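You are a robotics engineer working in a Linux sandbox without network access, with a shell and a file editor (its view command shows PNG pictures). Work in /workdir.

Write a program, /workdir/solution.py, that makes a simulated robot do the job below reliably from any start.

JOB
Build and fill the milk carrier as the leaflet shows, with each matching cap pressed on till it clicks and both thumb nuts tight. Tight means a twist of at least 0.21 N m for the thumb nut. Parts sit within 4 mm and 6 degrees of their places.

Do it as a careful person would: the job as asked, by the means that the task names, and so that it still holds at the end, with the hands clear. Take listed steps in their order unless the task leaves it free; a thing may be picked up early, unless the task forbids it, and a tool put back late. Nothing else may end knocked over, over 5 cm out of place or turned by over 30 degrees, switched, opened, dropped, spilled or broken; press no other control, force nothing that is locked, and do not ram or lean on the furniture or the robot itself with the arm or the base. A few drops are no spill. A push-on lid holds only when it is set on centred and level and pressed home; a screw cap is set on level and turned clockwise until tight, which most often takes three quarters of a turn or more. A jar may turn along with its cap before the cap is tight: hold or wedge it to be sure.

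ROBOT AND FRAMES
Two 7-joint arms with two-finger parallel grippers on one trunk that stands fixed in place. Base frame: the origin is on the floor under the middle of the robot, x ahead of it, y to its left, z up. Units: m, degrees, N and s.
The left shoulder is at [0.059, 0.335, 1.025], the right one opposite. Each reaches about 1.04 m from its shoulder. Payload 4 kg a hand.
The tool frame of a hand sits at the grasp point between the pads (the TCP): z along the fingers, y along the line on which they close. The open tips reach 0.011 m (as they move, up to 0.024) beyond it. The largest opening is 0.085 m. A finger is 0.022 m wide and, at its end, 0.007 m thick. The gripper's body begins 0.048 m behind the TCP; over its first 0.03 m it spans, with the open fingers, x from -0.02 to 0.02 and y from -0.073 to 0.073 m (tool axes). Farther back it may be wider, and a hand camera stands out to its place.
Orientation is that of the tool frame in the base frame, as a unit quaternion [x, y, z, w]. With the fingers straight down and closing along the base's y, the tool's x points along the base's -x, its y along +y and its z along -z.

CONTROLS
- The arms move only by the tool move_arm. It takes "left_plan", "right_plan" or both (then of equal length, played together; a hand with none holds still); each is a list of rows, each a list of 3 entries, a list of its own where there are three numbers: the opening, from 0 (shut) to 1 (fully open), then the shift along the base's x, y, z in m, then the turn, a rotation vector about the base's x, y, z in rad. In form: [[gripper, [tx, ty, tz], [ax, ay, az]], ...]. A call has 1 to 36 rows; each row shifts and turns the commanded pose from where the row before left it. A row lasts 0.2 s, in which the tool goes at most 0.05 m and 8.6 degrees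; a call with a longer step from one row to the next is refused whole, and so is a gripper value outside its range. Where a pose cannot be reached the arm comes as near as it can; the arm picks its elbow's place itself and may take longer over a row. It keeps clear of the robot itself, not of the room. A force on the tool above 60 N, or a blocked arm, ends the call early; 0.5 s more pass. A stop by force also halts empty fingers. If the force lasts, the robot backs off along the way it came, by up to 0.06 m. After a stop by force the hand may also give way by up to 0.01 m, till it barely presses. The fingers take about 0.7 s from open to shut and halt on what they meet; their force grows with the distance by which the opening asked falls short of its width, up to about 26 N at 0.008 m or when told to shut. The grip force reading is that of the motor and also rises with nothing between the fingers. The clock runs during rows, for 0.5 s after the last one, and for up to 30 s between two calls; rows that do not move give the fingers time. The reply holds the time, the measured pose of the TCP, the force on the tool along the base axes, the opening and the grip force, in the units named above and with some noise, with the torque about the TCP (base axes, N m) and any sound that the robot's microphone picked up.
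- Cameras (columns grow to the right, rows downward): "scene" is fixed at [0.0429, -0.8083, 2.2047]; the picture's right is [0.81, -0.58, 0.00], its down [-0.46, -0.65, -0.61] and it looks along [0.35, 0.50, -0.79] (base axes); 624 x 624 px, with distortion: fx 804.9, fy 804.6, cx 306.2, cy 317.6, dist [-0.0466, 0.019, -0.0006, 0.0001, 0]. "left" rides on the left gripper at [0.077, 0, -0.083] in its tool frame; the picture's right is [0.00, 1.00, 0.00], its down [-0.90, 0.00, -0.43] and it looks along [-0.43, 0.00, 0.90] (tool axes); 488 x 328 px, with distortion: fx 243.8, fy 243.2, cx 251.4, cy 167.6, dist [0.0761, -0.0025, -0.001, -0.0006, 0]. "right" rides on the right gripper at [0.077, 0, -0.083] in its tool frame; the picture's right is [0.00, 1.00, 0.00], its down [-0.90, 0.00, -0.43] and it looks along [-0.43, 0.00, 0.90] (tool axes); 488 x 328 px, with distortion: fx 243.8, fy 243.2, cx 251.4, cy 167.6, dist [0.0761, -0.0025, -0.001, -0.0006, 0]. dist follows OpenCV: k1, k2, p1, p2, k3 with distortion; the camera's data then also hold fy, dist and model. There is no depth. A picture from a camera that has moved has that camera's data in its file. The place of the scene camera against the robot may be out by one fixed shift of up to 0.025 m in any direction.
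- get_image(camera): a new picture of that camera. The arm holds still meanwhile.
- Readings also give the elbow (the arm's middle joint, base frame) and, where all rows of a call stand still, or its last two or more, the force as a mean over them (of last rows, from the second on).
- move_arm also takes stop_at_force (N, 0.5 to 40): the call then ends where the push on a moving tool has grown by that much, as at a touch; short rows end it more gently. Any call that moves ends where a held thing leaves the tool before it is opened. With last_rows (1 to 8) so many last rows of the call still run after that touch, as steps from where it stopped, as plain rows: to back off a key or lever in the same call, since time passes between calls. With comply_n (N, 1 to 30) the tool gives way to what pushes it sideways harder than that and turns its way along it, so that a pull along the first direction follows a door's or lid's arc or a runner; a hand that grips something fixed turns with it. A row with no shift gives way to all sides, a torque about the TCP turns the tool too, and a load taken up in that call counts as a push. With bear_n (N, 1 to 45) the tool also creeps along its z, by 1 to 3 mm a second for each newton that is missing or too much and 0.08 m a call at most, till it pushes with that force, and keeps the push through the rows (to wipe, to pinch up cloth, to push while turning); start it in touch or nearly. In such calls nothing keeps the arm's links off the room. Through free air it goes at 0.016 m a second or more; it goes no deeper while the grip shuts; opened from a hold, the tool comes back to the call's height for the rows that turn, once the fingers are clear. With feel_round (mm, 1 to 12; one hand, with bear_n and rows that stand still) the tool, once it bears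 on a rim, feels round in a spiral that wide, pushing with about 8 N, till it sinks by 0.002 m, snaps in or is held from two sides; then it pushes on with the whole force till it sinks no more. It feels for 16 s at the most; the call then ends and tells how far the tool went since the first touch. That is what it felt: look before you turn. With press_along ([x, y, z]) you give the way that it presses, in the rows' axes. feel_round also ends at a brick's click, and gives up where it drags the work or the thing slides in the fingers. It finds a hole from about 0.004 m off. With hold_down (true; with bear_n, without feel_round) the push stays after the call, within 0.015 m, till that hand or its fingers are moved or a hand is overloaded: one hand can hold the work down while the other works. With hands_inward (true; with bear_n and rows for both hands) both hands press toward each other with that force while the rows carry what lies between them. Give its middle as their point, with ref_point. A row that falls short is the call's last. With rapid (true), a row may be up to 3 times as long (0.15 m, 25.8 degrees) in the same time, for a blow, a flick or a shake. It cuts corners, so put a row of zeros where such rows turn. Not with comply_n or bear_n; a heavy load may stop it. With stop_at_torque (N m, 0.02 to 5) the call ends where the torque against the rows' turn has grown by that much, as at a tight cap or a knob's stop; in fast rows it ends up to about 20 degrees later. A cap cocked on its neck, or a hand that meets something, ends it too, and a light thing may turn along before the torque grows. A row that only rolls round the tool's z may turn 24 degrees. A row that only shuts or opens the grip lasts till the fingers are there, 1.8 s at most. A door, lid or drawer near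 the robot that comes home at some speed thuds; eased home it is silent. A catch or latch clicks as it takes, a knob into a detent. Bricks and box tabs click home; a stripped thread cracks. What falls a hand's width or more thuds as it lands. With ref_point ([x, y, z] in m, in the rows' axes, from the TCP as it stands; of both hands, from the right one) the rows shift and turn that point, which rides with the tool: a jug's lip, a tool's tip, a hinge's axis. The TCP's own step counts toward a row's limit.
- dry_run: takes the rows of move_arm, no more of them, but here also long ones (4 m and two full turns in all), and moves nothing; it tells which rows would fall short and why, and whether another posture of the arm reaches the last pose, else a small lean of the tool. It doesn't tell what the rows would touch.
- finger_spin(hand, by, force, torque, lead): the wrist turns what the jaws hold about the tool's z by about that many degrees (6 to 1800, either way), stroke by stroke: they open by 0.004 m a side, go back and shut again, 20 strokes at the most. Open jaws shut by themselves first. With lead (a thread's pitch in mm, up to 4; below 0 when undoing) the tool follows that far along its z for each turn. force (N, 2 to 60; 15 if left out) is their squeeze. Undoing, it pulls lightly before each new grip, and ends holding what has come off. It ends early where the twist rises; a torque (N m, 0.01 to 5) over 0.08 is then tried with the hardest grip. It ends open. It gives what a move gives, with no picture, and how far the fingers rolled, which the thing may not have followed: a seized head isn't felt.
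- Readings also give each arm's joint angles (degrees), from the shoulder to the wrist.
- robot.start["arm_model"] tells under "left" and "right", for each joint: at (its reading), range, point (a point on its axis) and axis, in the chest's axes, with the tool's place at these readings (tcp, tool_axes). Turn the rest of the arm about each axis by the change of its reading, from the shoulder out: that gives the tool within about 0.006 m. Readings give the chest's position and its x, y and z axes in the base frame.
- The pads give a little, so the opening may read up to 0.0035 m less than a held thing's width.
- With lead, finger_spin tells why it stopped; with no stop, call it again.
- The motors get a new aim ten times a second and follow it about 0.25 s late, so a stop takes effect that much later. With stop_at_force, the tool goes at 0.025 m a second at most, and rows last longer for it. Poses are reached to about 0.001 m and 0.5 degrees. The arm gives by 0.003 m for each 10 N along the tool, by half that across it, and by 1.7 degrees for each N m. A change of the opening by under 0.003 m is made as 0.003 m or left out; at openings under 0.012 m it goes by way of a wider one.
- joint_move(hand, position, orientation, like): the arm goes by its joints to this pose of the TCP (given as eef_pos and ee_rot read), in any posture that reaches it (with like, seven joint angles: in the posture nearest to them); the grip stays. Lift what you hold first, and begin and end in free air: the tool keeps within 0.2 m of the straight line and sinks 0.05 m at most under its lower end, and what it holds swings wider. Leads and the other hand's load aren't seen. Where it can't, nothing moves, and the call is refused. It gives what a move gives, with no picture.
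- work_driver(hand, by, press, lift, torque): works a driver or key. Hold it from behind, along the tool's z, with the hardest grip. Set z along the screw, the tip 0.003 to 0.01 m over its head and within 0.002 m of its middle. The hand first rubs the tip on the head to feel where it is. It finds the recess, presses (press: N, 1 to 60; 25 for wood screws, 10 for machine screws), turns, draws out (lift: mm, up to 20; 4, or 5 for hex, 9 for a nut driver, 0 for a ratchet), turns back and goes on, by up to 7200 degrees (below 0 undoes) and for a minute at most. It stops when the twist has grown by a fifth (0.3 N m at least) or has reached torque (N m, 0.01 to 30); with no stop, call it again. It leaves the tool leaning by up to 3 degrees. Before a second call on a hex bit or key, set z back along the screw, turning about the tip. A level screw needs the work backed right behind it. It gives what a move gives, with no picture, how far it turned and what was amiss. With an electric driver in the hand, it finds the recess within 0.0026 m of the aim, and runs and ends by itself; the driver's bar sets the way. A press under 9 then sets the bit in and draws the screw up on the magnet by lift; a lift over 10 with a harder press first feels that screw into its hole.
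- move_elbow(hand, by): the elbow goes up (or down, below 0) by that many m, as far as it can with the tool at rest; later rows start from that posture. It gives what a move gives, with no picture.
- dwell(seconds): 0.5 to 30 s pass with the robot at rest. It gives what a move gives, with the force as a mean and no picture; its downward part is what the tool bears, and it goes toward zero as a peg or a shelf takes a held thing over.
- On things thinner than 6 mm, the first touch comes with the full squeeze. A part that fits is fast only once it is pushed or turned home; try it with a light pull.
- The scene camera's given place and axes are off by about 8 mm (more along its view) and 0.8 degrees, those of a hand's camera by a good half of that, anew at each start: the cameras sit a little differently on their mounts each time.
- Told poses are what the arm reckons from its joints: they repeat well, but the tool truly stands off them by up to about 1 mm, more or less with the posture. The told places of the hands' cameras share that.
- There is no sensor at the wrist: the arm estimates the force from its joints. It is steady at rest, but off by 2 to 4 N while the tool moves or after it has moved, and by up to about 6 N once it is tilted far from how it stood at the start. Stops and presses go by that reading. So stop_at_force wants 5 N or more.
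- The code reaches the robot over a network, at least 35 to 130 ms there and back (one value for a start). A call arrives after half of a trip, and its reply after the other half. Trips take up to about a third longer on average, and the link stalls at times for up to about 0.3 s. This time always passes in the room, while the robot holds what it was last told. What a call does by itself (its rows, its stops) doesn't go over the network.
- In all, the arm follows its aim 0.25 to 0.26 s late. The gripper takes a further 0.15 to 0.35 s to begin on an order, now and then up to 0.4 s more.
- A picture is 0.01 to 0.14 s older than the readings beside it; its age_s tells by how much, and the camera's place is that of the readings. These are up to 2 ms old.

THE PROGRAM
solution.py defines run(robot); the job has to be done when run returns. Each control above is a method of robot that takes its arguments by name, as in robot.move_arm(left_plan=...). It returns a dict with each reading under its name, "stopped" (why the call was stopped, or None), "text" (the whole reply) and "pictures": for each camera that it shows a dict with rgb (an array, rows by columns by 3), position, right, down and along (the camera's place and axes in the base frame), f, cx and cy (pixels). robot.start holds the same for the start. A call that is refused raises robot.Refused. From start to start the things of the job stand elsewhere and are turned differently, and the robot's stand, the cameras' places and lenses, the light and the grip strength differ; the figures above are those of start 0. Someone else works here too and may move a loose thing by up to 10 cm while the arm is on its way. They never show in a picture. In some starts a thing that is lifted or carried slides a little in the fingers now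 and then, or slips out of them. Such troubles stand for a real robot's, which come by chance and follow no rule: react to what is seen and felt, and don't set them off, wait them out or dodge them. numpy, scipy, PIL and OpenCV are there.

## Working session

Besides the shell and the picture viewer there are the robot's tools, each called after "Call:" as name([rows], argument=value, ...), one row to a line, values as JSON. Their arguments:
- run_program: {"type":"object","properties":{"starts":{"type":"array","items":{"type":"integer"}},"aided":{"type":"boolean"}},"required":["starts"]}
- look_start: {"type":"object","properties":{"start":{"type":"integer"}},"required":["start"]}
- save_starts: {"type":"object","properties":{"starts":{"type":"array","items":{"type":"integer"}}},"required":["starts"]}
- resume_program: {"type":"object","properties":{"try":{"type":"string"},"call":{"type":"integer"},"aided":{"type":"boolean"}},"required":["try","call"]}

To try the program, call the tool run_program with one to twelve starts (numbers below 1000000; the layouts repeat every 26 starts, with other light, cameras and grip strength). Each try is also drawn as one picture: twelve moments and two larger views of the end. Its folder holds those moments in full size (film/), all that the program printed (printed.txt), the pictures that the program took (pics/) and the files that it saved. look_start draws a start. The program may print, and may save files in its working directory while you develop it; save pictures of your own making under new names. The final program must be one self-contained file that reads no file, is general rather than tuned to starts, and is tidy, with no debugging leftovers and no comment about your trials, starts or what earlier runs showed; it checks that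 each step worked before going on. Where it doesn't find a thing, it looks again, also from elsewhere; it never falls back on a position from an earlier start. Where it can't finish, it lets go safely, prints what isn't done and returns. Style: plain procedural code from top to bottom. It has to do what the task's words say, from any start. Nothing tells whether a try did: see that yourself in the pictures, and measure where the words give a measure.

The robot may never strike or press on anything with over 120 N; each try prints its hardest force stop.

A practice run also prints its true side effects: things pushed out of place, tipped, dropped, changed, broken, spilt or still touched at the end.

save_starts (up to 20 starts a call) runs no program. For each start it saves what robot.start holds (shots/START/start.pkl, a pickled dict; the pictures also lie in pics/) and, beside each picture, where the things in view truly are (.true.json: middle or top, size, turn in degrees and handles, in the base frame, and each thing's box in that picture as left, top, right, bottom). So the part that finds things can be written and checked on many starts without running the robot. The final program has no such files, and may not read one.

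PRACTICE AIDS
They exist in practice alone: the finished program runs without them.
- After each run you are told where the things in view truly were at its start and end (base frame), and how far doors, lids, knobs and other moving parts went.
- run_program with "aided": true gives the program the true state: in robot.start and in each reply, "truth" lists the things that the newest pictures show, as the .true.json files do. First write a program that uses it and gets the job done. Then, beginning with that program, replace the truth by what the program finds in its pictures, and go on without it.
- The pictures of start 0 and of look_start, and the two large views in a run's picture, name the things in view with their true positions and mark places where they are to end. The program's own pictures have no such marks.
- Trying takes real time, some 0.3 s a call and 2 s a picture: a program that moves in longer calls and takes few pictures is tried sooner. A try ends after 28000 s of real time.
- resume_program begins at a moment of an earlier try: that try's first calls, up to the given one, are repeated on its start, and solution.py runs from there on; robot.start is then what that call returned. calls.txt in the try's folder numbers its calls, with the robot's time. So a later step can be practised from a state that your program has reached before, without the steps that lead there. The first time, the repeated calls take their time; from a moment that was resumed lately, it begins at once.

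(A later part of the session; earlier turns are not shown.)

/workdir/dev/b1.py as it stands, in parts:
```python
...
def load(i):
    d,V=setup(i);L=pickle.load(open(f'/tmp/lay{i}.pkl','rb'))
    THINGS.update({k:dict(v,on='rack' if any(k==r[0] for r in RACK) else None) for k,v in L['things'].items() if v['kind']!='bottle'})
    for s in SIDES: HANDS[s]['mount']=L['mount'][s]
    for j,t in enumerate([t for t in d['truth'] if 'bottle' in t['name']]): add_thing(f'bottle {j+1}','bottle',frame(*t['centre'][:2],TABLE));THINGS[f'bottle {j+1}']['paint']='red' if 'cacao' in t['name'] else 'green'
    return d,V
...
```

```bash
cd /workdir; cat src/g_build.py; cat dev/hooks.py dev/wrapper.py dev/make.py dev/lg.sh
```

```text
# ---------------------------------------------------------------- building

TAPS = [(0, 0), (0, 0.8), (0, -0.8), (1.3, 0), (-1.3, 0), (0, 1.6), (0, -1.6), (1.3, 0.8), (-1.3, -0.8), (1.3, -0.8), (-1.3, 0.8),
        (2.6, 0), (-2.6, 0), (0, 2.4), (0, -2.4)]
TIGHT = 0.3


def held_at(side):
    return THINGS[HANDS[side]["holds"]]["at"]


def steer(side, where):
    """Bring the held part to this frame, going by the arm's readings."""
    for _ in range(4):
        now = held_at(side)
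        shift, turn = where[:3, 3] - now[:3, 3], apart(now, where)[1]
        if np.linalg.norm(shift * [1, 1, 0.3]) < 0.00045 and turn < 0.45 * DEG:
            return
        aim, step = HANDS[side]["aim"], where @ np.linalg.inv(now) if turn > 0.3 * DEG else frame(*shift)
        share = 1.0 if np.linalg.norm(shift) > 0.002 else 0.6
        if move(side, aim + share * (aim_at(side, step @ frame_of(aim)) - aim), step=0.004, turn=3 * DEG, stop_at_force=8):
            return


def line_up(side, base, where):
    """Hold the part at this frame on the base, going by what the camera sees of both. Returns whether the carrier is where it was."""
    views = [snap(side)]
    look_at_load(side, views[0])
    if not locate("floor", views):
        find_again("floor")
        return False
    if base != "floor":
        locate(base, views, (0.002,))
    steer(side, THINGS[base]["at"] @ where)
    return True


def height_over(side, seat):
    return held_at(side)[2, 3] - seat[2, 3]


def lower(side, seat, height, force=8):
    """Lower the held part to this height over its seat. Returns the height that it came to."""
    move(side, HANDS[side]["aim"] - UP * (height_over(side, seat) - height), step=0.004, rest=1, stop_at_force=force)
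    check_held(side)
    return height_over(side, seat)


def tap_in(side, seat, goal, slack):
    """Lower the held part to a height over its seat, and feel for the way by light taps where it catches."""
    caught, tap = lower(side, seat, goal - 0.001), 0
    while caught > goal + slack:
        if tap == len(TAPS):
            return False
        move(side, HANDS[side]["aim"] + 0.003 * UP, step=0.003)
        steer(side, seat @ frame(*np.array(TAPS[tap]) / 1000, caught + 0.002))
        height = lower(side, seat, goal - 0.001, 8 if tap else 14)
        caught, tap = (height, 0) if height < caught - 0.0025 else (caught, tap + 1)
    return True


def push_home(side, seat):
    """Push the held part down into its seat. It may have slid down in the fingers, so it is in once it has passed the last place where it can catch."""
    if not tap_in(side, seat, 0.0, {"end board": 0.006, "nut": 0.008, "bar": 0.012}.get(THINGS[HANDS[side]["holds"]]["kind"], 0.024)):
        return False
    lower(side, seat, -0.012, 10)
    return True


def press_on(side, seat):
    """Set the held cap on its bottle and press it. Returns whether it clicked."""
    clicks = STATE["clicks"]
    lower(side, seat, -0.004)
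    if STATE["clicks"] == clicks:
        lower(side, seat, -0.02, 35)
    return STATE["clicks"] > clicks


def spin(side, name, degrees, torque):
    """Turn the nut between the fingers. Returns whether the twist rose to the torque."""
    HANDS[side].update(holds=None, opening=0.042)
    reply = take_reply(STATE["robot"].finger_spin(hand=side, by=degrees, force=15, torque=torque, lead=1.0))
    HANDS[side]["aim"] = read_pose(side)
    height = (np.linalg.inv(THINGS["floor"]["at"]) @ THINGS[name]["at"])[2, 3]
    THINGS[name]["at"] = frame(z=-min(reply["fingers rolled"] / 360000, height - 0.176)) @ THINGS[name]["at"]
    return "torque asked" in str(reply["stopped"])


def tighten(name):
    """Run a started nut down and make it tight."""
    where = THINGS[name]["at"]
    chosen = plan("nut", where, [[where]], boxes_but(name, "floor"), (0,))
    if not chosen:
        raise Trouble("a thumb nut is out of reach")
    side = chosen["side"]
    HANDS[side]["hold"] = chosen["hold"]
    travel(side, pose_of(side, backed(where @ chosen["grip"], HOVER)), 0.042)
    if not locate("floor", [snap(side)]):
        raise Trouble("the carrier is not where it was")
    move(side, aim_at(side, THINGS[name]["at"] @ chosen["grip"] @ frame(z=-0.002)), step=0.005, rest=1, stop_at_force=8)
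    tight = any(spin(side, name, 1080, TIGHT) for _ in range(3))
    let_go(side)
    if not tight:
        raise Trouble("a thumb nut did not come tight")


def insert(side, base, way):
    """Lead the held part along its way on the base and make it fast. Returns whether it got there."""
    of_kind = THINGS[HANDS[side]["holds"]]["kind"]
    travel(side, holding_at(side, THINGS[base]["at"] @ way[0]))
    if not line_up(side, base, way[0]):
        return False
    for where in way[1:-1]:
        move(side, holding_at(side, THINGS[base]["at"] @ where), step=0.004, turn=4 * DEG, stop_at_force=8)
        check_held(side)
        if not line_up(side, base, where):
            return False
    if of_kind == "short divider":
        if not (tap_in(side, THINGS[base]["at"] @ way[-1], 0.046, 0.008) and line_up(side, base, way[-1] @ frame(z=0.045))):
            return False
    return (press_on if of_kind == "cap" else push_home)(side, THINGS[base]["at"] @ way[-1])


def withdraw(side, base, way):
    """Lift the held part back along its way."""
    for where in THINGS[base]["at"] @ way[-2::-1]:
        if where[2, 3] > held_at(side)[2, 3]:
            move(side, HANDS[side]["aim"] + UP * (where - held_at(side))[2, 3], step=0.004, stop_at_force=25)
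            move(side, holding_at(side, where), step=0.004, turn=4 * DEG, stop_at_force=8)
    check_held(side)


def is_at(name, where):
    """Whether a thing is at this frame, as nearly as the leaflet asks."""
    step = np.linalg.inv(where) @ THINGS[name]["at"]
    symmetry = model_of(name)["symmetry"]
    return max(np.linalg.norm(step[:2, 3]), abs(step[2, 3])) < 0.004 and (not symmetry or abs(wrapped(yaw_of(step), symmetry)) < 5 * DEG)


def bring(name, side, base, way):
    """Put the held part in its place, let it go and look at it. Returns whether it went in; if not, it is put back."""
    of_kind = THINGS[name]["kind"]
    for _ in range(2):
        if insert(side, base, way):
            THINGS[name].update(on="floor", at=THINGS[base]["at"] @ way[-1])
            if of_kind == "nut":
                spin(side, name, 900, 0.08)
            let_go(side)
            views = [snap(side)]
            locate("floor", views)
            if not (locate(name, views, (0.003,)) and is_at(name, THINGS[base]["at"] @ way[-1])):
                find_settled(name, views)
            return True
        withdraw(side, base, way)
    put_down(side, HANDS[side]["source"])
    return False


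def seat_part(of_kind, seat, paint=None, base="floor"):
    """Bring a part of this kind, and of this colour, to its seat on the base."""
    for _ in range(10):
        names = [name for name, thing in THINGS.items() if thing["kind"] == of_kind and thing["on"] != "floor" and thing.get("paint") == paint]
        where, went_in = THINGS[base]["at"], False
        options = [(plan_seating(of_kind, THINGS[name]["at"], [seat], where, boxes_but(name)), name) for name in names]
        chosen, name = max(options, key=lambda option: option[0]["merit"] if option[0] else -np.inf)
        try:
            if chosen:
                went_in = take(name, chosen) and bring(name, chosen["side"], base, np.linalg.inv(where) @ chosen["way"])
            elif of_kind == "bar" and not plan(of_kind, THINGS[name]["at"], [[THINGS[name]["at"]]], boxes_but(name)):
                draw_in(name, boxes_but(name))
            else:
                set_aside(name, THINGS["floor"]["at"], seats=[np.linalg.inv(THINGS["floor"]["at"]) @ where @ seat])
        except Dropped as dropped:
            recover(*dropped.args)
            went_in = of_kind not in ("cap", "nut")
        if went_in:
            THINGS[name]["on"] = "floor" if is_at(name, THINGS[base]["at"] @ seat) else None
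        if THINGS[name]["on"] == "floor":
            return
    raise Trouble(f"the {of_kind} could not be seated")


def steps():
    """The leaflet's steps after the floor, in their order."""
    for of_kind in ("end board", "long divider", "side board", "short divider", "block"):
        for seat in SEATS[of_kind]:
            yield of_kind, seat
    for x, y, paint in BOTTLE_SEATS:
        yield "bottle", frame(x, y), paint
    for name in named("bottle"):
        yield "cap", frame(z=0.128), THINGS[name]["paint"], name
    for of_kind in ("bar", "nut"):
        for seat in SEATS[of_kind]:
            yield of_kind, seat


def build():
    """Do the steps that are left. Both nuts are started before either is tightened, so that the bar stays level."""
    for step in itertools.islice(steps(), len(members("floor")) - 1, None):
        seat_part(*step)
    first, second = sorted(named("nut"), key=lambda name: apart(tool("left"), THINGS[name]["at"])[0])
    for name in (first, second, first):
        tighten(name)


def clear_hands():
    """Put back what a hand still holds, and draw both hands back."""
    for side in sorted(SIDES, key=lambda side: not HANDS[side]["holds"]):
        try:
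            if HANDS[side]["holds"]:
                put_down(side, HANDS[side]["source"])
            park(side)
        except Dropped as dropped:
            recover(*dropped.args)
            park(side)


def give_up(reason):
    """Lower what is still held until it rests, let it go and tell what is left to do."""
    for side, hand in HANDS.items():
        if hand["holds"]:
            move(side, hand["aim"] + UP * (TABLE - hand["aim"][2]), step=0.004, stop_at_force=8)
            let_go(side)
        if hand["aim"][2] < 1.05:
            move(side, within_reach(side, hand["aim"] + UP * (1.05 - hand["aim"][2])), step=0.005, stop_at_force=8)
    seated = [THINGS[name]["kind"] for name in members("floor")[1:]]
    left = [f"{len(seats) - seated.count(of_kind)} x {of_kind}" for of_kind, seats in SEATS.items() if seated.count(of_kind) < len(seats)]
    print(f"Not finished: {reason}. Not in place: {', '.join(left) or 'nothing'}. The thumb nuts are not known to be tight.")


def run(robot):
    begin(robot)
    reason, done = None, False
    for _ in range(4):
        try:
            if "survey" in STATE:
                clear_hands()
                complete(STATE["survey"])
            else:
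                survey()
            if not done:
                make_room()
                build()
                done = True
            return clear_hands()
        except (Trouble, robot.Refused) as trouble:
            reason = trouble
    if not done:
        give_up(reason)
# development hooks, exec'd after src in the same namespace
import time,pickle,os,sys,traceback
np.set_printoptions(precision=4,suppress=True,linewidth=200)
LOG=open('log.txt','w',buffering=1)
MINWALL=[9];CALLS=[0];PICS=[0];VIEWS=[]
def log(*a): print(f"[{CALLS[0]} t{STATE['reply'].get('clock',0):.0f} p{PICS[0]}]",*a,file=LOG)
def r3(x,n=1): return np.round(np.asarray(x,float),n).tolist()
def fr(f): return f"{r3(f[:3,3]*1000)} rot{r3(Rotation.from_matrix(f[:3,:3]).as_rotvec()/DEG)}"
class Spy:
    def __init__(s,r): s._r=r;s.start=r.start;s.Refused=r.Refused
    def __getattr__(s,n):
        f=getattr(s._r,n)
        def g(**k):
            t=time.time();rep=f(**k);CALLS[0]+=1
            if n=='get_image': PICS[0]+=1
            else:
                opts={a:b for a,b in k.items() if 'plan' not in a};sides=[h for h in SIDES if h+'_plan' in k or k.get('hand')==h]
                extra={a:b for a,b in rep.items() if not a.startswith(('left','right','chest')) and a not in('text','pictures','truth','clock','stopped')}
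                for h in sides:
                    w=''
                    if 'table' in THINGS: w=-placed(np.linalg.inv(THINGS['table']['at']),rep[h+'_elbow'])[1];MINWALL[0]=min(MINWALL[0],w);w=f"wall {w:.2f}"
                    print(f"   [{CALLS[0]} t{rep['clock']:.0f}] {n} {h} {len(k.get(h+'_plan',[]))} {opts} pos{r3(np.array(rep[h+'_eef_pos'])*1000)} F{r3(rep[h+'_ft_force'])} op{rep[h+'_opening']*1000:.1f} j7 {rep[h+'_joint angles'][6]} ez{rep[h+'_elbow'][2]:.2f} {w} {(rep['stopped'] or '')[:75]} {({a:b for a,b in extra.items() if not a.startswith('stopped')}) or ''}",file=LOG)
            if 'truth' in rep: STATE['truth']=rep['truth']
            return rep
        return g
def overlay(v,names=None,z=2):
    im=cv2.resize(np.clip(v['image'][:,:,::-1]*1.2,0,255).astype(np.uint8),None,fx=z,fy=z,interpolation=cv2.INTER_CUBIC)
    for n in names or THINGS:
        s=trace(v,n,0.001)
        if not s: continue
        pl,w=peaks(s,np.zeros(len(s['pixels'])),1.5)
        for p,a,b in zip(s['pixels'],pl,w):
            cv2.circle(im,tuple((((p+.5)*z-.5)*16).astype(int).tolist()),14,(0,255,0) if b>.3 and abs(a)<.8 else (255,0,255),-1,cv2.LINE_AA,4)
    return im
def state(full=False):
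    import copy
    return copy.deepcopy({'things':THINGS,'hands':{s:dict(h,hold=h['hold'] and tuple(h['hold'])) for s,h in HANDS.items()},'state':{k:v for k,v in STATE.items() if k not in('robot','reply') and (full or k!='survey')},'calls':CALLS[0],'pics':PICS[0]})
def checkpoint(tag=''):
    os.makedirs('ck',exist_ok=True);pickle.dump(state(True),open(f'ck/{CALLS[0]}.pkl','wb'));log('CHECKPOINT',CALLS[0],tag)
def restore(robot,path):
    c=pickle.load(open(path,'rb'));STATE.clear();STATE.update(c['state'],robot=robot,reply=robot.start);THINGS.clear();THINGS.update(c['things']);HANDS.update({s:dict(h,hold=h.get('hold') and Hold(*h['hold'])) for s,h in c['hands'].items()});CALLS[0]=c['calls'];PICS[0]=c['pics']
_snap=snap
def snap(camera):
    v=_snap(camera);v['n']=PICS[0];os.makedirs('v',exist_ok=True)
    pickle.dump((dict(v,image=v['image'].astype(np.uint8)),state()),open(f"v/{PICS[0]}.pkl",'wb'));return v
def wrap(name,before=None,after=None):
    if name not in globals(): return
    f=globals()[name]
    def g(*a,**k):
        c=before(*a,**k) if before else None;t=time.process_time()
        r=f(*a,**k)
        if after: after(r,c,time.process_time()-t,*a,**k)
        return r
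    globals()[name]=g
def _al(r,c,t,name,views,span,*a,**k):
    if a and len(a[0])==1: return
    if name!='trial' and len(views)<4 and STATE.get('ceiling')==CRUISE: log('align',name,[v.get('n') for v in views],span,'share %.2f'%r[0],'sig',r3(r[1]*1000,2),'d',fr(np.linalg.inv(c)@THINGS[name]['at']))
wrap('align',lambda name,*a,**k:THINGS[name]['at'].copy(),_al)
wrap('search',None,lambda r,c,t,k,n,*a,**kw:log('search',k,n,[r3(w[:2,3]*1000,0) for w in r],'%.1fs'%t))
wrap('plan',None,lambda r,c,t,n,*a,**kw:CPU.update(plan=CPU.get('plan',0)+t))
CPU={}
wrap('take',lambda n,r:log('TAKE',n,r['side'],round(r['merit']*1000,1),'grip',fr(r['grip']),'to',fr(r['way'][-1])),lambda r,*a:log('took',r))
wrap('set_aside',lambda n,*a,**k:log('SET ASIDE',n),lambda *a,**k:checkpoint_here('aside'))
wrap('find_again',lambda n,*a:log('FIND AGAIN',n))
wrap('shift_floor',lambda g:log('SLIDE',fr(g)))
wrap('route',None,lambda r,c,t,*a:log('route %.1fs'%t) if t>1.5 else 0)
wrap('calibrate',None,lambda r,c,t,*a:log('mounts',[r3(HANDS[s]['mount']*1000) for s in SIDES]))
def truth_errors():
    out=[]
    for t in STATE.get('truth',STATE['robot'].start.get('truth',[])):
        for key,k in (('floor','floor'),('end b','end board'),('side b','side board'),('long','long divider'),('short','short divider'),('block','block'),('bottle','bottle'),('bar','bar'),('nut','nut')):
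            if key in t['name']:
                c=[(placed(T['at'],[0,0.003 if k=='end board' else 0,0])[:2]-t['centre'][:2])*1000 for T in THINGS.values() if T['kind']==k]
                out.append(round(float(min(np.linalg.norm(c,axis=1))),1) if c else None)
    return out

def checkpoint_here(tag=''):
    take_reply(STATE['robot'].dwell(seconds=0.5));checkpoint(tag)
def guarded(f,*a):
    try: f(*a);return True
    except Exception:
        print('CRASH',traceback.format_exc()[-80:]);open("trace.txt","a").write(traceback.format_exc())
        try: checkpoint_here('failed');snap('scene')
        except Exception: pass
wrap('seat_part',lambda k,s,*a:log('SEAT',k,fr(s)),lambda r,c,t,k,*a:checkpoint_here('seated '+k))
wrap('lower',None,lambda r,c,t,side,seat,*a:log('part',fr(np.linalg.inv(seat)@held_at(side))))
wrap('steer',None,lambda r,c,t,side,w:log('steered',fr(np.linalg.inv(w)@held_at(side))))

def _ll(r,c,t,side,view):
    d=np.linalg.inv(c)@HANDS[side]['grip']
    if np.abs(d-np.eye(4)).max()>1e-6: log('SLID',HANDS[side]['holds'],fr(d))
wrap('look_at_load',lambda side,v:HANDS[side]['grip'].copy(),_ll)

def _rec(name,side):
    log('DROPPED',name,fr(THINGS[name]['at']),'floor',fr(THINGS['floor']['at']),STATE['reply'].get('heard'));print('DROP',name,CALLS[0],'z',round((THINGS[name]['at'][2,3]-TABLE)*1000));checkpoint_here('dropped');snap('scene')
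wrap('recover',_rec)
wrap('withdraw',lambda *a:(log('WITHDRAW'),print('WD',CALLS[0])))
wrap('find_again',lambda n,*a:print('FA',n,CALLS[0]))
wrap('find_settled',lambda n,*a:(log('FIND SETTLED',n),print('FS',n,CALLS[0])),lambda r,c,t,n,*a:log('settled',fr(THINGS[n]['at']),'%.0fs'%t))
wrap('put_down',lambda s,w:log('PUT DOWN',fr(w)))
wrap('survey',None,lambda *a:checkpoint_here('survey'))
wrap('make_room',None,lambda *a:checkpoint_here('room'))
wrap('tighten',None,lambda r,c,t,n:log('TIGHT',n))
def _tr(s,*a):
    Exception.__init__(s,*a)
    if type(s) is Trouble:
        print('TROUBLE',CALLS[0],str(a[0])[:70]);log('TROUBLE',a[0]);open('trace.txt','a').write(''.join(traceback.format_stack()[-14:]));checkpoint('trouble')
Trouble.__init__=_tr
_run=run
def run(robot):
    robot=Spy(robot)
    if robot.start.get('clock',0)>1:
        begin(robot);restore(robot,open('/workdir/dev/resume.txt').read().strip());globals()['begin']=lambda r:None
        STATE.setdefault('clicks',0);STATE.setdefault('wall',THINGS['table']['at'])
        _ch=clear_hands
        def first(): globals()['clear_hands']=_ch
        globals()['clear_hands']=first
        if len(members('floor'))>1: globals()['make_room']=lambda:None
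    guarded(_run,robot)
    print(CALLS,PICS,round(time.process_time()),'wall',round(MINWALL[0],2))
import sys,glob,re
parts=[open(f).read().strip('\n') for f in sorted(glob.glob('/workdir/src/*.py'))]
text='\n\n\n'.join(parts)+'\n'
if len(sys.argv)>1:
    text+='\n\n'+open('/workdir/dev/hooks.py').read()+'\n'+open('/workdir/dev/wrapper.py').read()
    for extra in sys.argv[2:]: text+='\n'+open(extra).read()
open('/workdir/solution.py','w').write(text)
print(len(text.splitlines()),'lines')
#!/bin/bash
# lg.sh RUN FROM TO [all]: compact log between calls
f=/workdir/runs/$1/log.txt
awk -v a=$2 -v b=$3 '{n=$1; gsub(/[^0-9]/,"",n); if ($0 ~ /^ *\[[0-9]+ t/) cur=n+0} cur>=a && cur<=b' $f | { if [ -z "$4" ]; then grep -v "^   \[" ; else cat; fi; } | sed 's/move_arm //; s/stop_at_force/saf/; s/ez1.*wall ...../ /; s/(.* hand): the force.*//; s/sig \[[^]]*\] //; s/, /,/g; s/-0\.0\b/0/g; s/\.0\b//g' | cut -c1-170
```

```bash
cd /workdir; cat dev/show.py dev/raw.py dev/off.py dev/x1.py dev/ed.py; cat dev/sim.py | head -80; ls runs; du -sh runs; df -h . | tail -1
```

```text
# python show.py RUN z cols n1 n2 ... : overlays of stored views, each with the state stored at the next picture where the thing didn't move
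import sys,os;run=os.path.abspath(sys.argv[1]);os.chdir('/tmp');sys.path.insert(0,'/workdir/dev')
exec(open('/workdir/dev/head.py').read())
from mont import mont
def loadv(n,run=run):
    v,c=pickle.load(open(f'{run}/v/{n}.pkl','rb'));v['image']=v['image'].astype(np.float32);THINGS.clear();THINGS.update(c['things']);HANDS.update(c['hands']);STATE.update(c['state']);STATE['reply']={};return v
if __name__=='__main__':
    z=float(sys.argv[2]);ns=sys.argv[4:]
    mont([overlay(loadv(int(n)),z=z) for n in ns],int(sys.argv[3]),'/tmp/m.png',1,labels=ns)
# raw.py zoom cols x0 x1 y0 y1 RUN/n ... : raw crops of stored views
import sys;a=sys.argv[1:];exec(open('/workdir/dev/off.py').read())
z=float(a[0]);x0,x1,y0,y1=map(int,a[2:6]);ims=[]
for s in a[6:]:
    r,n=s.split('/');v=loadv(r,int(n));ims.append(cv2.resize(np.clip(v['image'][y0:y1,x0:x1,::-1]*1.3,0,255).astype(np.uint8),None,fx=z,fy=z,interpolation=cv2.INTER_CUBIC))
mont(ims,int(a[1]),'/tmp/m.png',1,labels=[s.split('start')[1] for s in a[6:]])
import sys,os;sys.path.insert(0,'/workdir/dev');os.chdir('/tmp')
exec(open('/workdir/dev/head.py').read())
from mont import mont
class R0: start={}
def ck(run,n): restore(R0,f'/workdir/runs/{run}/ck/{n}.pkl')
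def loadv(run,n):
    v,c=pickle.load(open(f'/workdir/runs/{run}/v/{n}.pkl','rb'));v['image']=v['image'].astype(np.float32);THINGS.clear();THINGS.update(c['things']);HANDS.update({s:dict(h,hold=h.get('hold') and Hold(*h['hold'])) for s,h in c['hands'].items()});STATE.update(c['state']);STATE['reply']={};return v
def top(extra=(),s=900):
    T=np.linalg.inv(THINGS['table']['at']);im=np.full((int(.62*s),int(1.2*s),3),60,np.uint8)
    def draw(B,col):
        for b in B:
            c=(T@b@np.array(list(itertools.product((-1,1),(-1,1),(-1,1),(1,)))).T).T
            cv2.polylines(im,[cv2.convexHull(np.c_[-c[:,1]*s+20,(.6-c[:,0])*s].astype(np.int32))],True,col,1)
    for n,t in THINGS.items(): draw(boxes_of([n])[:4] if t['kind'] in LOOSE else boxes_of([n]),{'red':(0,0,255),'green':(0,255,0)}.get(t.get('paint'),(255,255,255)))
    for B,col in extra: draw(B,col)
    return im
def fix_old():
    for t in THINGS.values(): t.setdefault('on','floor' if t.get('seated') else None)
_lv=loadv
def loadv(run,n): v=_lv(run,n);fix_old();return v
_ck=ck
def ck(run,n): _ck(run,n);fix_old()
def make_room():
    name=min(named('block'),key=lambda n:THINGS[n]['at'][0,3]);out=[]
    HOLDS['block']=[Hold(0.026,0.006,0.045,leans=(0,))]
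    def tr():
        STATE['robot'].get_image(camera='scene')
        ts=[t for t in STATE['truth'] if 'block' in t['name']]
        return min(ts,key=lambda t:np.linalg.norm(np.array(t['centre'][:2])-THINGS[name]['at'][:2,3]))
    for k in range(22):
        w=THINGS[name]['at'];c=plan('block',w,[[w]],boxes_but(name));s=c['side']
        try:
            if not take(name,c): out.append('x');continue
            a=HANDS[s]['aim']
            follow(s,[a+0.09*UP,a+0.09*UP+[0,0.05,0,0,0,0],a+0.09*UP+[0,-0.05,0,0,0,0],a+0.09*UP])
            t=tr();out.append(round((t['centre'][2]-THINGS[name]['at'][2,3]-0.052)*1000))
            move(s,a+UP*(0.004-0.012-out[-1]/1000),step=0.02)
            move(s,HANDS[s]['aim']-0.0055*UP,step=0.003,stop_at_force=8);let_go(s);THINGS[name]['at']=w
        except Dropped:
            out.append('DROP');let_go(s);t=tr()
            if t['centre'][2]<0.785: break
            THINGS[name]['at']=frame(*t['centre'][:2],TABLE,yaw_of(w))
    print(out);raise ValueError
def sub(path, old, new):
    s=open(path).read()
    assert s.count(old)==1, (s.count(old), path, old[:70])
    open(path,'w').write(s.replace(old,new))
def between(path, first, last, new):
    """replace from the start of `first` up to (not including) `last`; last None = end of file"""
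    s=open(path).read()
    assert s.count(first)==1, (s.count(first), first)
    i=s.index(first); j=len(s) if last is None else s.index(last,i)
    open(path,'w').write(s[:i]+new+s[j:])
A,B,C,D,E,F,G=['/workdir/src/'+n+'.py' for n in 'a_base b_models c_vision d_plan e_look f_handle g_build'.split()]
# kinematic simulator: python3 dev/sim.py first last [seed]
import sys
ARGS=sys.argv[1:];__name__='sim'
exec(open('/workdir/dev/b1.py').read())
import traceback
NOTES=[];COUNT={};REAL={k:globals()[k] for k in ('tool','reading','read_pose')}
def tool(side): return frame_of(HANDS[side]['aim'])
def reading(side,name): return np.array(HANDS[side]['opening']) if name=='opening' else np.zeros(7)
def read_pose(side): return HANDS[side]['aim'].copy()
def play(paths,**o):
    for side,path in paths.items():
        hand=HANDS[side];fine=np.vstack([path[0],between(path,0.01,4*DEG)])
        r=reach(side,fine).min()
        if r<-0.008 and len(paths)==1 and COUNT.get('live'): NOTES.append(f"reach{r*1000:.0f}:{COUNT.get('now')}")
        if COUNT.get('live') and hand['opening']>0 or hand['holds']:
            g=room(fine,hand_boxes(hand['hold'].width if hand['holds'] else hand['opening']),boxes_but(hand['holds'],COUNT.get('now'),'floor')).min()
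            if g<-0.0015: NOTES.append(f"hit{g*1000:.0f}:{COUNT.get('now')}")
        hand['aim']=path[-1]
        if hand['holds']: THINGS[hand['holds']]['at']=tool(side)@hand['grip']
    COUNT['rows']=COUNT.get('rows',0)+max(map(len,paths.values()))
def snap(c): return {}
def locate(*a): return True
def refresh(v): return False
def look_at_load(*a): pass
def is_held(s): return True
def elbow_room(s): return 1
def mind_elbow(s): pass
def press_on(side,seat): lower(side,seat,0);return True
def push_home(side,seat): lower(side,seat,0);return True
def spin(side,name,*a): HANDS[side].update(holds=None,opening=0.042);THINGS[name]['at']=frame(z=-0.002)@THINGS[name]['at'];return True
def wrap(name,before):
    f=globals()[name]
    def g(*a,**k): before(*a,**k);return f(*a,**k)
    globals()[name]=g
def _take(n,c):
    COUNT['now']=n
    if c['merit']<0.004: NOTES.append(f"low{c['merit']*1000:.0f}:{n}")
    if c['hold'].turns==(90,): NOTES.append('across')
wrap('take',_take)
wrap('set_aside',lambda n,*a,**k:NOTES.append('A'+str(k.get('depth',''))+':'+n.replace(' ','')))
wrap('shift_floor',lambda *a:NOTES.append('F'))
wrap('tighten',lambda n:COUNT.update(now=n))
_cs=choose_slide
def choose_slide(*a):
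    COUNT['now']='bar 1';r=_cs(*a)
    if r: NOTES.append('rake' if r[-1] else 'PUSH')
    return r
def scatter(seed):
    rng=np.random.default_rng(seed);T=THINGS['table']['at']
    for n in rng.permutation(loose_things())[:int(ARGS[3]) if len(ARGS)>3 else 2]:
        old=THINGS[n]['at']
        for _ in range(100):
            d=rng.uniform(0.04,0.1)*np.exp(2j*np.pi*rng.random())
            THINGS[n]['at']=frame(d.real,d.imag)@old@frame(yaw=rng.uniform(-.4,.4))
            b=np.linalg.inv(T)@boxes_of([n])[0]
            if gaps(boxes_of([n])[None],np.concatenate([boxes_but(n,'table'),boxes_of(['table'])[:1]]))[0]>0.015 and b[0,3]-abs(b[0,:3]).sum()>0.02 and b[0,3]<0.42 and min(np.linalg.norm((THINGS[n]['at'][:3,3]-HANDS[s]['shoulder'])[:2]) for s in SIDES)<max(0.8,min(np.linalg.norm((old[:3,3]-HANDS[s]['shoulder'])[:2]) for s in SIDES)): break
        else: THINGS[n]['at']=old
def start(i,seed=None):
    fake={k:globals()[k] for k in REAL};globals().update(REAL);d,V=load(i);globals().update(fake);NOTES.clear();COUNT.clear()
    m=THINGS['floor']['at'][:3,3];T=THINGS['table']['at']
    STATE.update(ceiling=CRUISE,survey=[v for v in V if v['tag']=='survey'],wall=T,sides=[s for s in SIDES if np.linalg.norm(m-HANDS[s]['shoulder'])<0.92] or by_distance(m)[:1])
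    choose_parking(T)
    for s in SIDES: HANDS[s].update(aim=parking(s),opening=0.0)
    for t in THINGS.values(): t.setdefault('on',None)
    for n in named('cap'):
        if not THINGS[n].get('paint'): THINGS[n]['paint']='red' if [THINGS[m].get('paint') for m in named('cap')].count('red')<2 else 'green'
    if seed is not None: scatter(seed*100+i)
    COUNT['live']=True
if ARGS and ARGS[0]!='-':
  for i in ([int(a) for a in ARGS[0].split(',')] if ',' in ARGS[0] else range(int(ARGS[0]),26,int(ARGS[1]))):
    t=time.process_time();start(i,int(ARGS[2]) if len(ARGS)>2 else None);res='ok'
    for attempt in range(2):
        try:
            if attempt: clear_hands()
            make_room();NOTES.append('|');build();clear_hands();break
        except Trouble as e:
            res='TROUBLE';NOTES.append(f'<{e} @{COUNT.get("now")} {[f.name for f in traceback.extract_tb(sys.exc_info()[2])][-4:]}>')
            pickle.dump((THINGS,{s:dict(h,hold=None) for s,h in HANDS.items()}),open(f'/tmp/simfail{i}.pkl','wb'))
    print(i,res,f"{time.process_time()-t:.0f}s",' '.join(dict.fromkeys(NOTES)),flush=True)
003_start0
004_start0
005_start0
006_start0
007_start0
008_start0
009_start0
010_start1
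010_start15
010_start2
010_start3
010_start8
011_start0
011_start15
011_start3
011_start8
012_start1
012_start10
012_start11
012_start12
012_start13
012_start14
012_start2
012_start4
012_start5
012_start6
012_start7
012_start9
013_start16
013_start17
013_start18
013_start19
013_start20
013_start21
013_start22
013_start23
013_start24
013_start25
013_start34
014_start0
014_start15
014_start8
014_start9
015_start0
015_start8
016_start0
016_start8
017_start8
018_start0
018_start8
019_start8
020_start0
020_start15
020_start8
021_start26
021_start27
021_start28
021_start32
021_start38
021_start41
021_start42
021_start44
021_start45
021_start48
022_start26
022_start27
022_start28
022_start29
022_start30
022_start31
022_start41
022_start42
023_start52
023_start53
023_start54
023_start55
023_start56
023_start57
023_start58
023_start59
024_start60
025_start78
025_start79
025_start81
025_start82
025_start83
025_start84
026_start82
28G	runs
/dev/vda        252G   30G   53G  36% /
```

```bash
cd /workdir; python3 - <<'E'
import json,glob
f=sorted(glob.glob('shots/0/pics/*.true.json')+glob.glob('shots/0/*.true.json'))
print(f)
t=json.load(open(f[-1]))
for x in (t if isinstance(t,list) else t.get('things',t))[:30]: print(str(x)[:260])
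E
```

```text
['shots/0/pics/000_left.true.json', 'shots/0/pics/000_right.true.json', 'shots/0/pics/000_scene.true.json']
{'name': 'carrier floor', 'centre': [0.697, 0.019, 0.844], 'size': [0.248, 0.176, 0.209], 'yaw': -92.0, 'tilt': 0, 'foot_top_z': [0.74, 0.949], 'box': [261, 234, 388, 366]}
{'name': 'end board', 'centre': [0.756, 0.425, 0.835], 'size': [0.016, 0.166, 0.178], 'yaw': -91.0, 'tilt': 0, 'foot_top_z': [0.746, 0.924], 'box': [211, 150, 273, 221]}
{'name': 'side board', 'centre': [0.753, 0.334, 0.78], 'size': [0.171, 0.008, 0.07], 'yaw': -1.0, 'tilt': 0, 'foot_top_z': [0.745, 0.815], 'box': [232, 196, 294, 244]}
{'name': 'short divider', 'centre': [0.751, 0.228, 0.775], 'size': [0.006, 0.128, 0.06], 'yaw': -91.0, 'tilt': 0, 'foot_top_z': [0.745, 0.805], 'box': [264, 230, 311, 268]}
{'name': 'freezer block', 'centre': [0.607, -0.35, 0.792], 'size': [0.026, 0.054, 0.104], 'yaw': 117.0, 'tilt': 0, 'foot_top_z': [0.74, 0.844], 'box': [389, 437, 415, 485]}
{'name': 'end board', 'centre': [0.754, 0.377, 0.835], 'size': [0.016, 0.166, 0.178], 'yaw': -91.0, 'tilt': 0, 'foot_top_z': [0.746, 0.924], 'box': [222, 162, 285, 232]}
{'name': 'side board', 'centre': [0.752, 0.3, 0.78], 'size': [0.171, 0.008, 0.07], 'yaw': -1.0, 'tilt': 0, 'foot_top_z': [0.745, 0.815], 'box': [239, 204, 302, 253]}
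{'name': 'short divider', 'centre': [0.75, 0.196, 0.775], 'size': [0.006, 0.128, 0.06], 'yaw': -91.0, 'tilt': 0, 'foot_top_z': [0.745, 0.805], 'box': [272, 238, 319, 277]}
{'name': 'freezer block', 'centre': [0.765, -0.275, 0.792], 'size': [0.026, 0.054, 0.104], 'yaw': -89.0, 'tilt': 0, 'foot_top_z': [0.74, 0.844], 'box': [422, 370, 454, 415]}
{'name': 'long divider', 'centre': [0.751, 0.264, 0.775], 'size': [0.171, 0.012, 0.06], 'yaw': -1.0, 'tilt': 0, 'foot_top_z': [0.745, 0.805], 'box': [247, 216, 311, 263]}
{'name': 'handle bar', 'centre': [0.826, 0.037, 0.748], 'size': [0.24, 0.017, 0.016], 'yaw': -89.0, 'tilt': 0, 'foot_top_z': [0.74, 0.756], 'box': [329, 259, 402, 331]}
{'name': 'plain milk bottle', 'centre': [0.693, -0.352, 0.81], 'size': [0.054, 0.054, 0.14], 'yaw': 51.0, 'tilt': 0, 'foot_top_z': [0.74, 0.88], 'box': [420, 408, 454, 461]}
{'name': 'cacao milk bottle', 'centre': [0.706, -0.207, 0.81], 'size': [0.054, 0.054, 0.14], 'yaw': 111.0, 'tilt': 0, 'foot_top_z': [0.74, 0.88], 'box': [380, 352, 409, 407]}
{'name': 'cacao milk bottle', 'centre': [0.617, -0.241, 0.81], 'size': [0.054, 0.054, 0.14], 'yaw': 54.0, 'tilt': 0, 'foot_top_z': [0.74, 0.88], 'box': [357, 387, 386, 442]}
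{'name': 'plain milk bottle', 'centre': [0.804, -0.158, 0.81], 'size': [0.054, 0.054, 0.14], 'yaw': -90.0, 'tilt': 0, 'foot_top_z': [0.74, 0.88], 'box': [400, 313, 430, 368]}
{'name': 'thumb nut', 'centre': [0.549, -0.106, 0.748], 'size': [0.028, 0.028, 0.016], 'yaw': -88.0, 'tilt': 0, 'foot_top_z': [0.74, 0.756]}
```

```bash
cd /workdir; grep -n "DROP\|FIND\|TROUBLE\|settled" runs/025_start78/log.txt | cut -c1-170 | head -20; ls runs/025_start78/v | sort -n | tail -3; cat dev/head.py; cat dev/mont.py; grep -n "tilt" -r runs/025_start78/*.txt | head -3
```

```text
189:[169 t307 p40] DROPPED long divider [753.5, 273.4, 1036.1] rot[-0.2, -10.5, -1.2] floor [604.5, 24.8, 756.0] rot[0.0, 0.0, 3.4] thud
193:[174 t311 p42] FIND SETTLED long divider
206:[180 t320 p44] settled [756.1, 267.9, 768.0] rot[0.0, 0.0, -1.5] 28s
213:[185 t352 p46] FIND AGAIN long divider
254:[211 t393 p53] DROPPED cap 1 [544.0, 241.7, 775.3] rot[-0.0, 0.0, 0.0] floor [604.5, 24.8, 756.0] rot[0.0, 0.0, 3.4] None
258:[216 t398 p55] FIND SETTLED cap 1
271:[222 t406 p57] settled [537.4, 243.3, 740.0] rot[0.0, 0.0, 0.0] 2s
278:[227 t417 p59] FIND AGAIN cap 1
300:[246 t445 p64] TROUBLE the long divider could not be moved to a better place
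307:[249 t453 p64] TROUBLE the long divider could not be moved to a better place
312:[250 t457 p64] TROUBLE the long divider could not be moved to a better place
317:[251 t461 p64] TROUBLE the long divider could not be moved to a better place
62.pkl
63.pkl
64.pkl
import glob
_keep=globals().get('run')
for _f in sorted(glob.glob('/workdir/src/*.py'))+['/workdir/dev/hooks.py']: exec(compile(open(_f).read(),_f,'exec'))
run=_keep
import sys,cv2,numpy as np
def mont(files,cols,out,scale=1.0,crop=None,labels=None):
    ims=[]
    for i,f in enumerate(files):
        im=cv2.imread(f) if isinstance(f,str) else f
        if crop: im=im[crop[1]:crop[3],crop[0]:crop[2]]
        im=cv2.resize(im,None,fx=scale,fy=scale,interpolation=cv2.INTER_CUBIC if scale>1 else cv2.INTER_AREA)
        im=im.copy()
        cv2.putText(im,str(labels[i]) if labels else (f[-22:] if isinstance(f,str) else str(i)),(3,14),0,0.45,(0,255,255),1)
        ims.append(im)
    h=max(i.shape[0] for i in ims);w=max(i.shape[1] for i in ims)
    rows=(len(ims)+cols-1)//cols
    M=np.zeros((rows*h,cols*w,3),np.uint8)
    for k,im in enumerate(ims):
        M[k//cols*h:k//cols*h+im.shape[0],k%cols*w:k%cols*w+im.shape[1]]=im
    cv2.imwrite(out,M)
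if __name__=='__main__':
    mont(sys.argv[4:],int(sys.argv[2]),sys.argv[1],float(sys.argv[3]))
```

```bash
cd /workdir; python3 dev/raw.py 1.5 2 0 488 0 328 025_start78/42 025_start78/43 025_start78/44 025_start78/47
```

```text
(no output)
```

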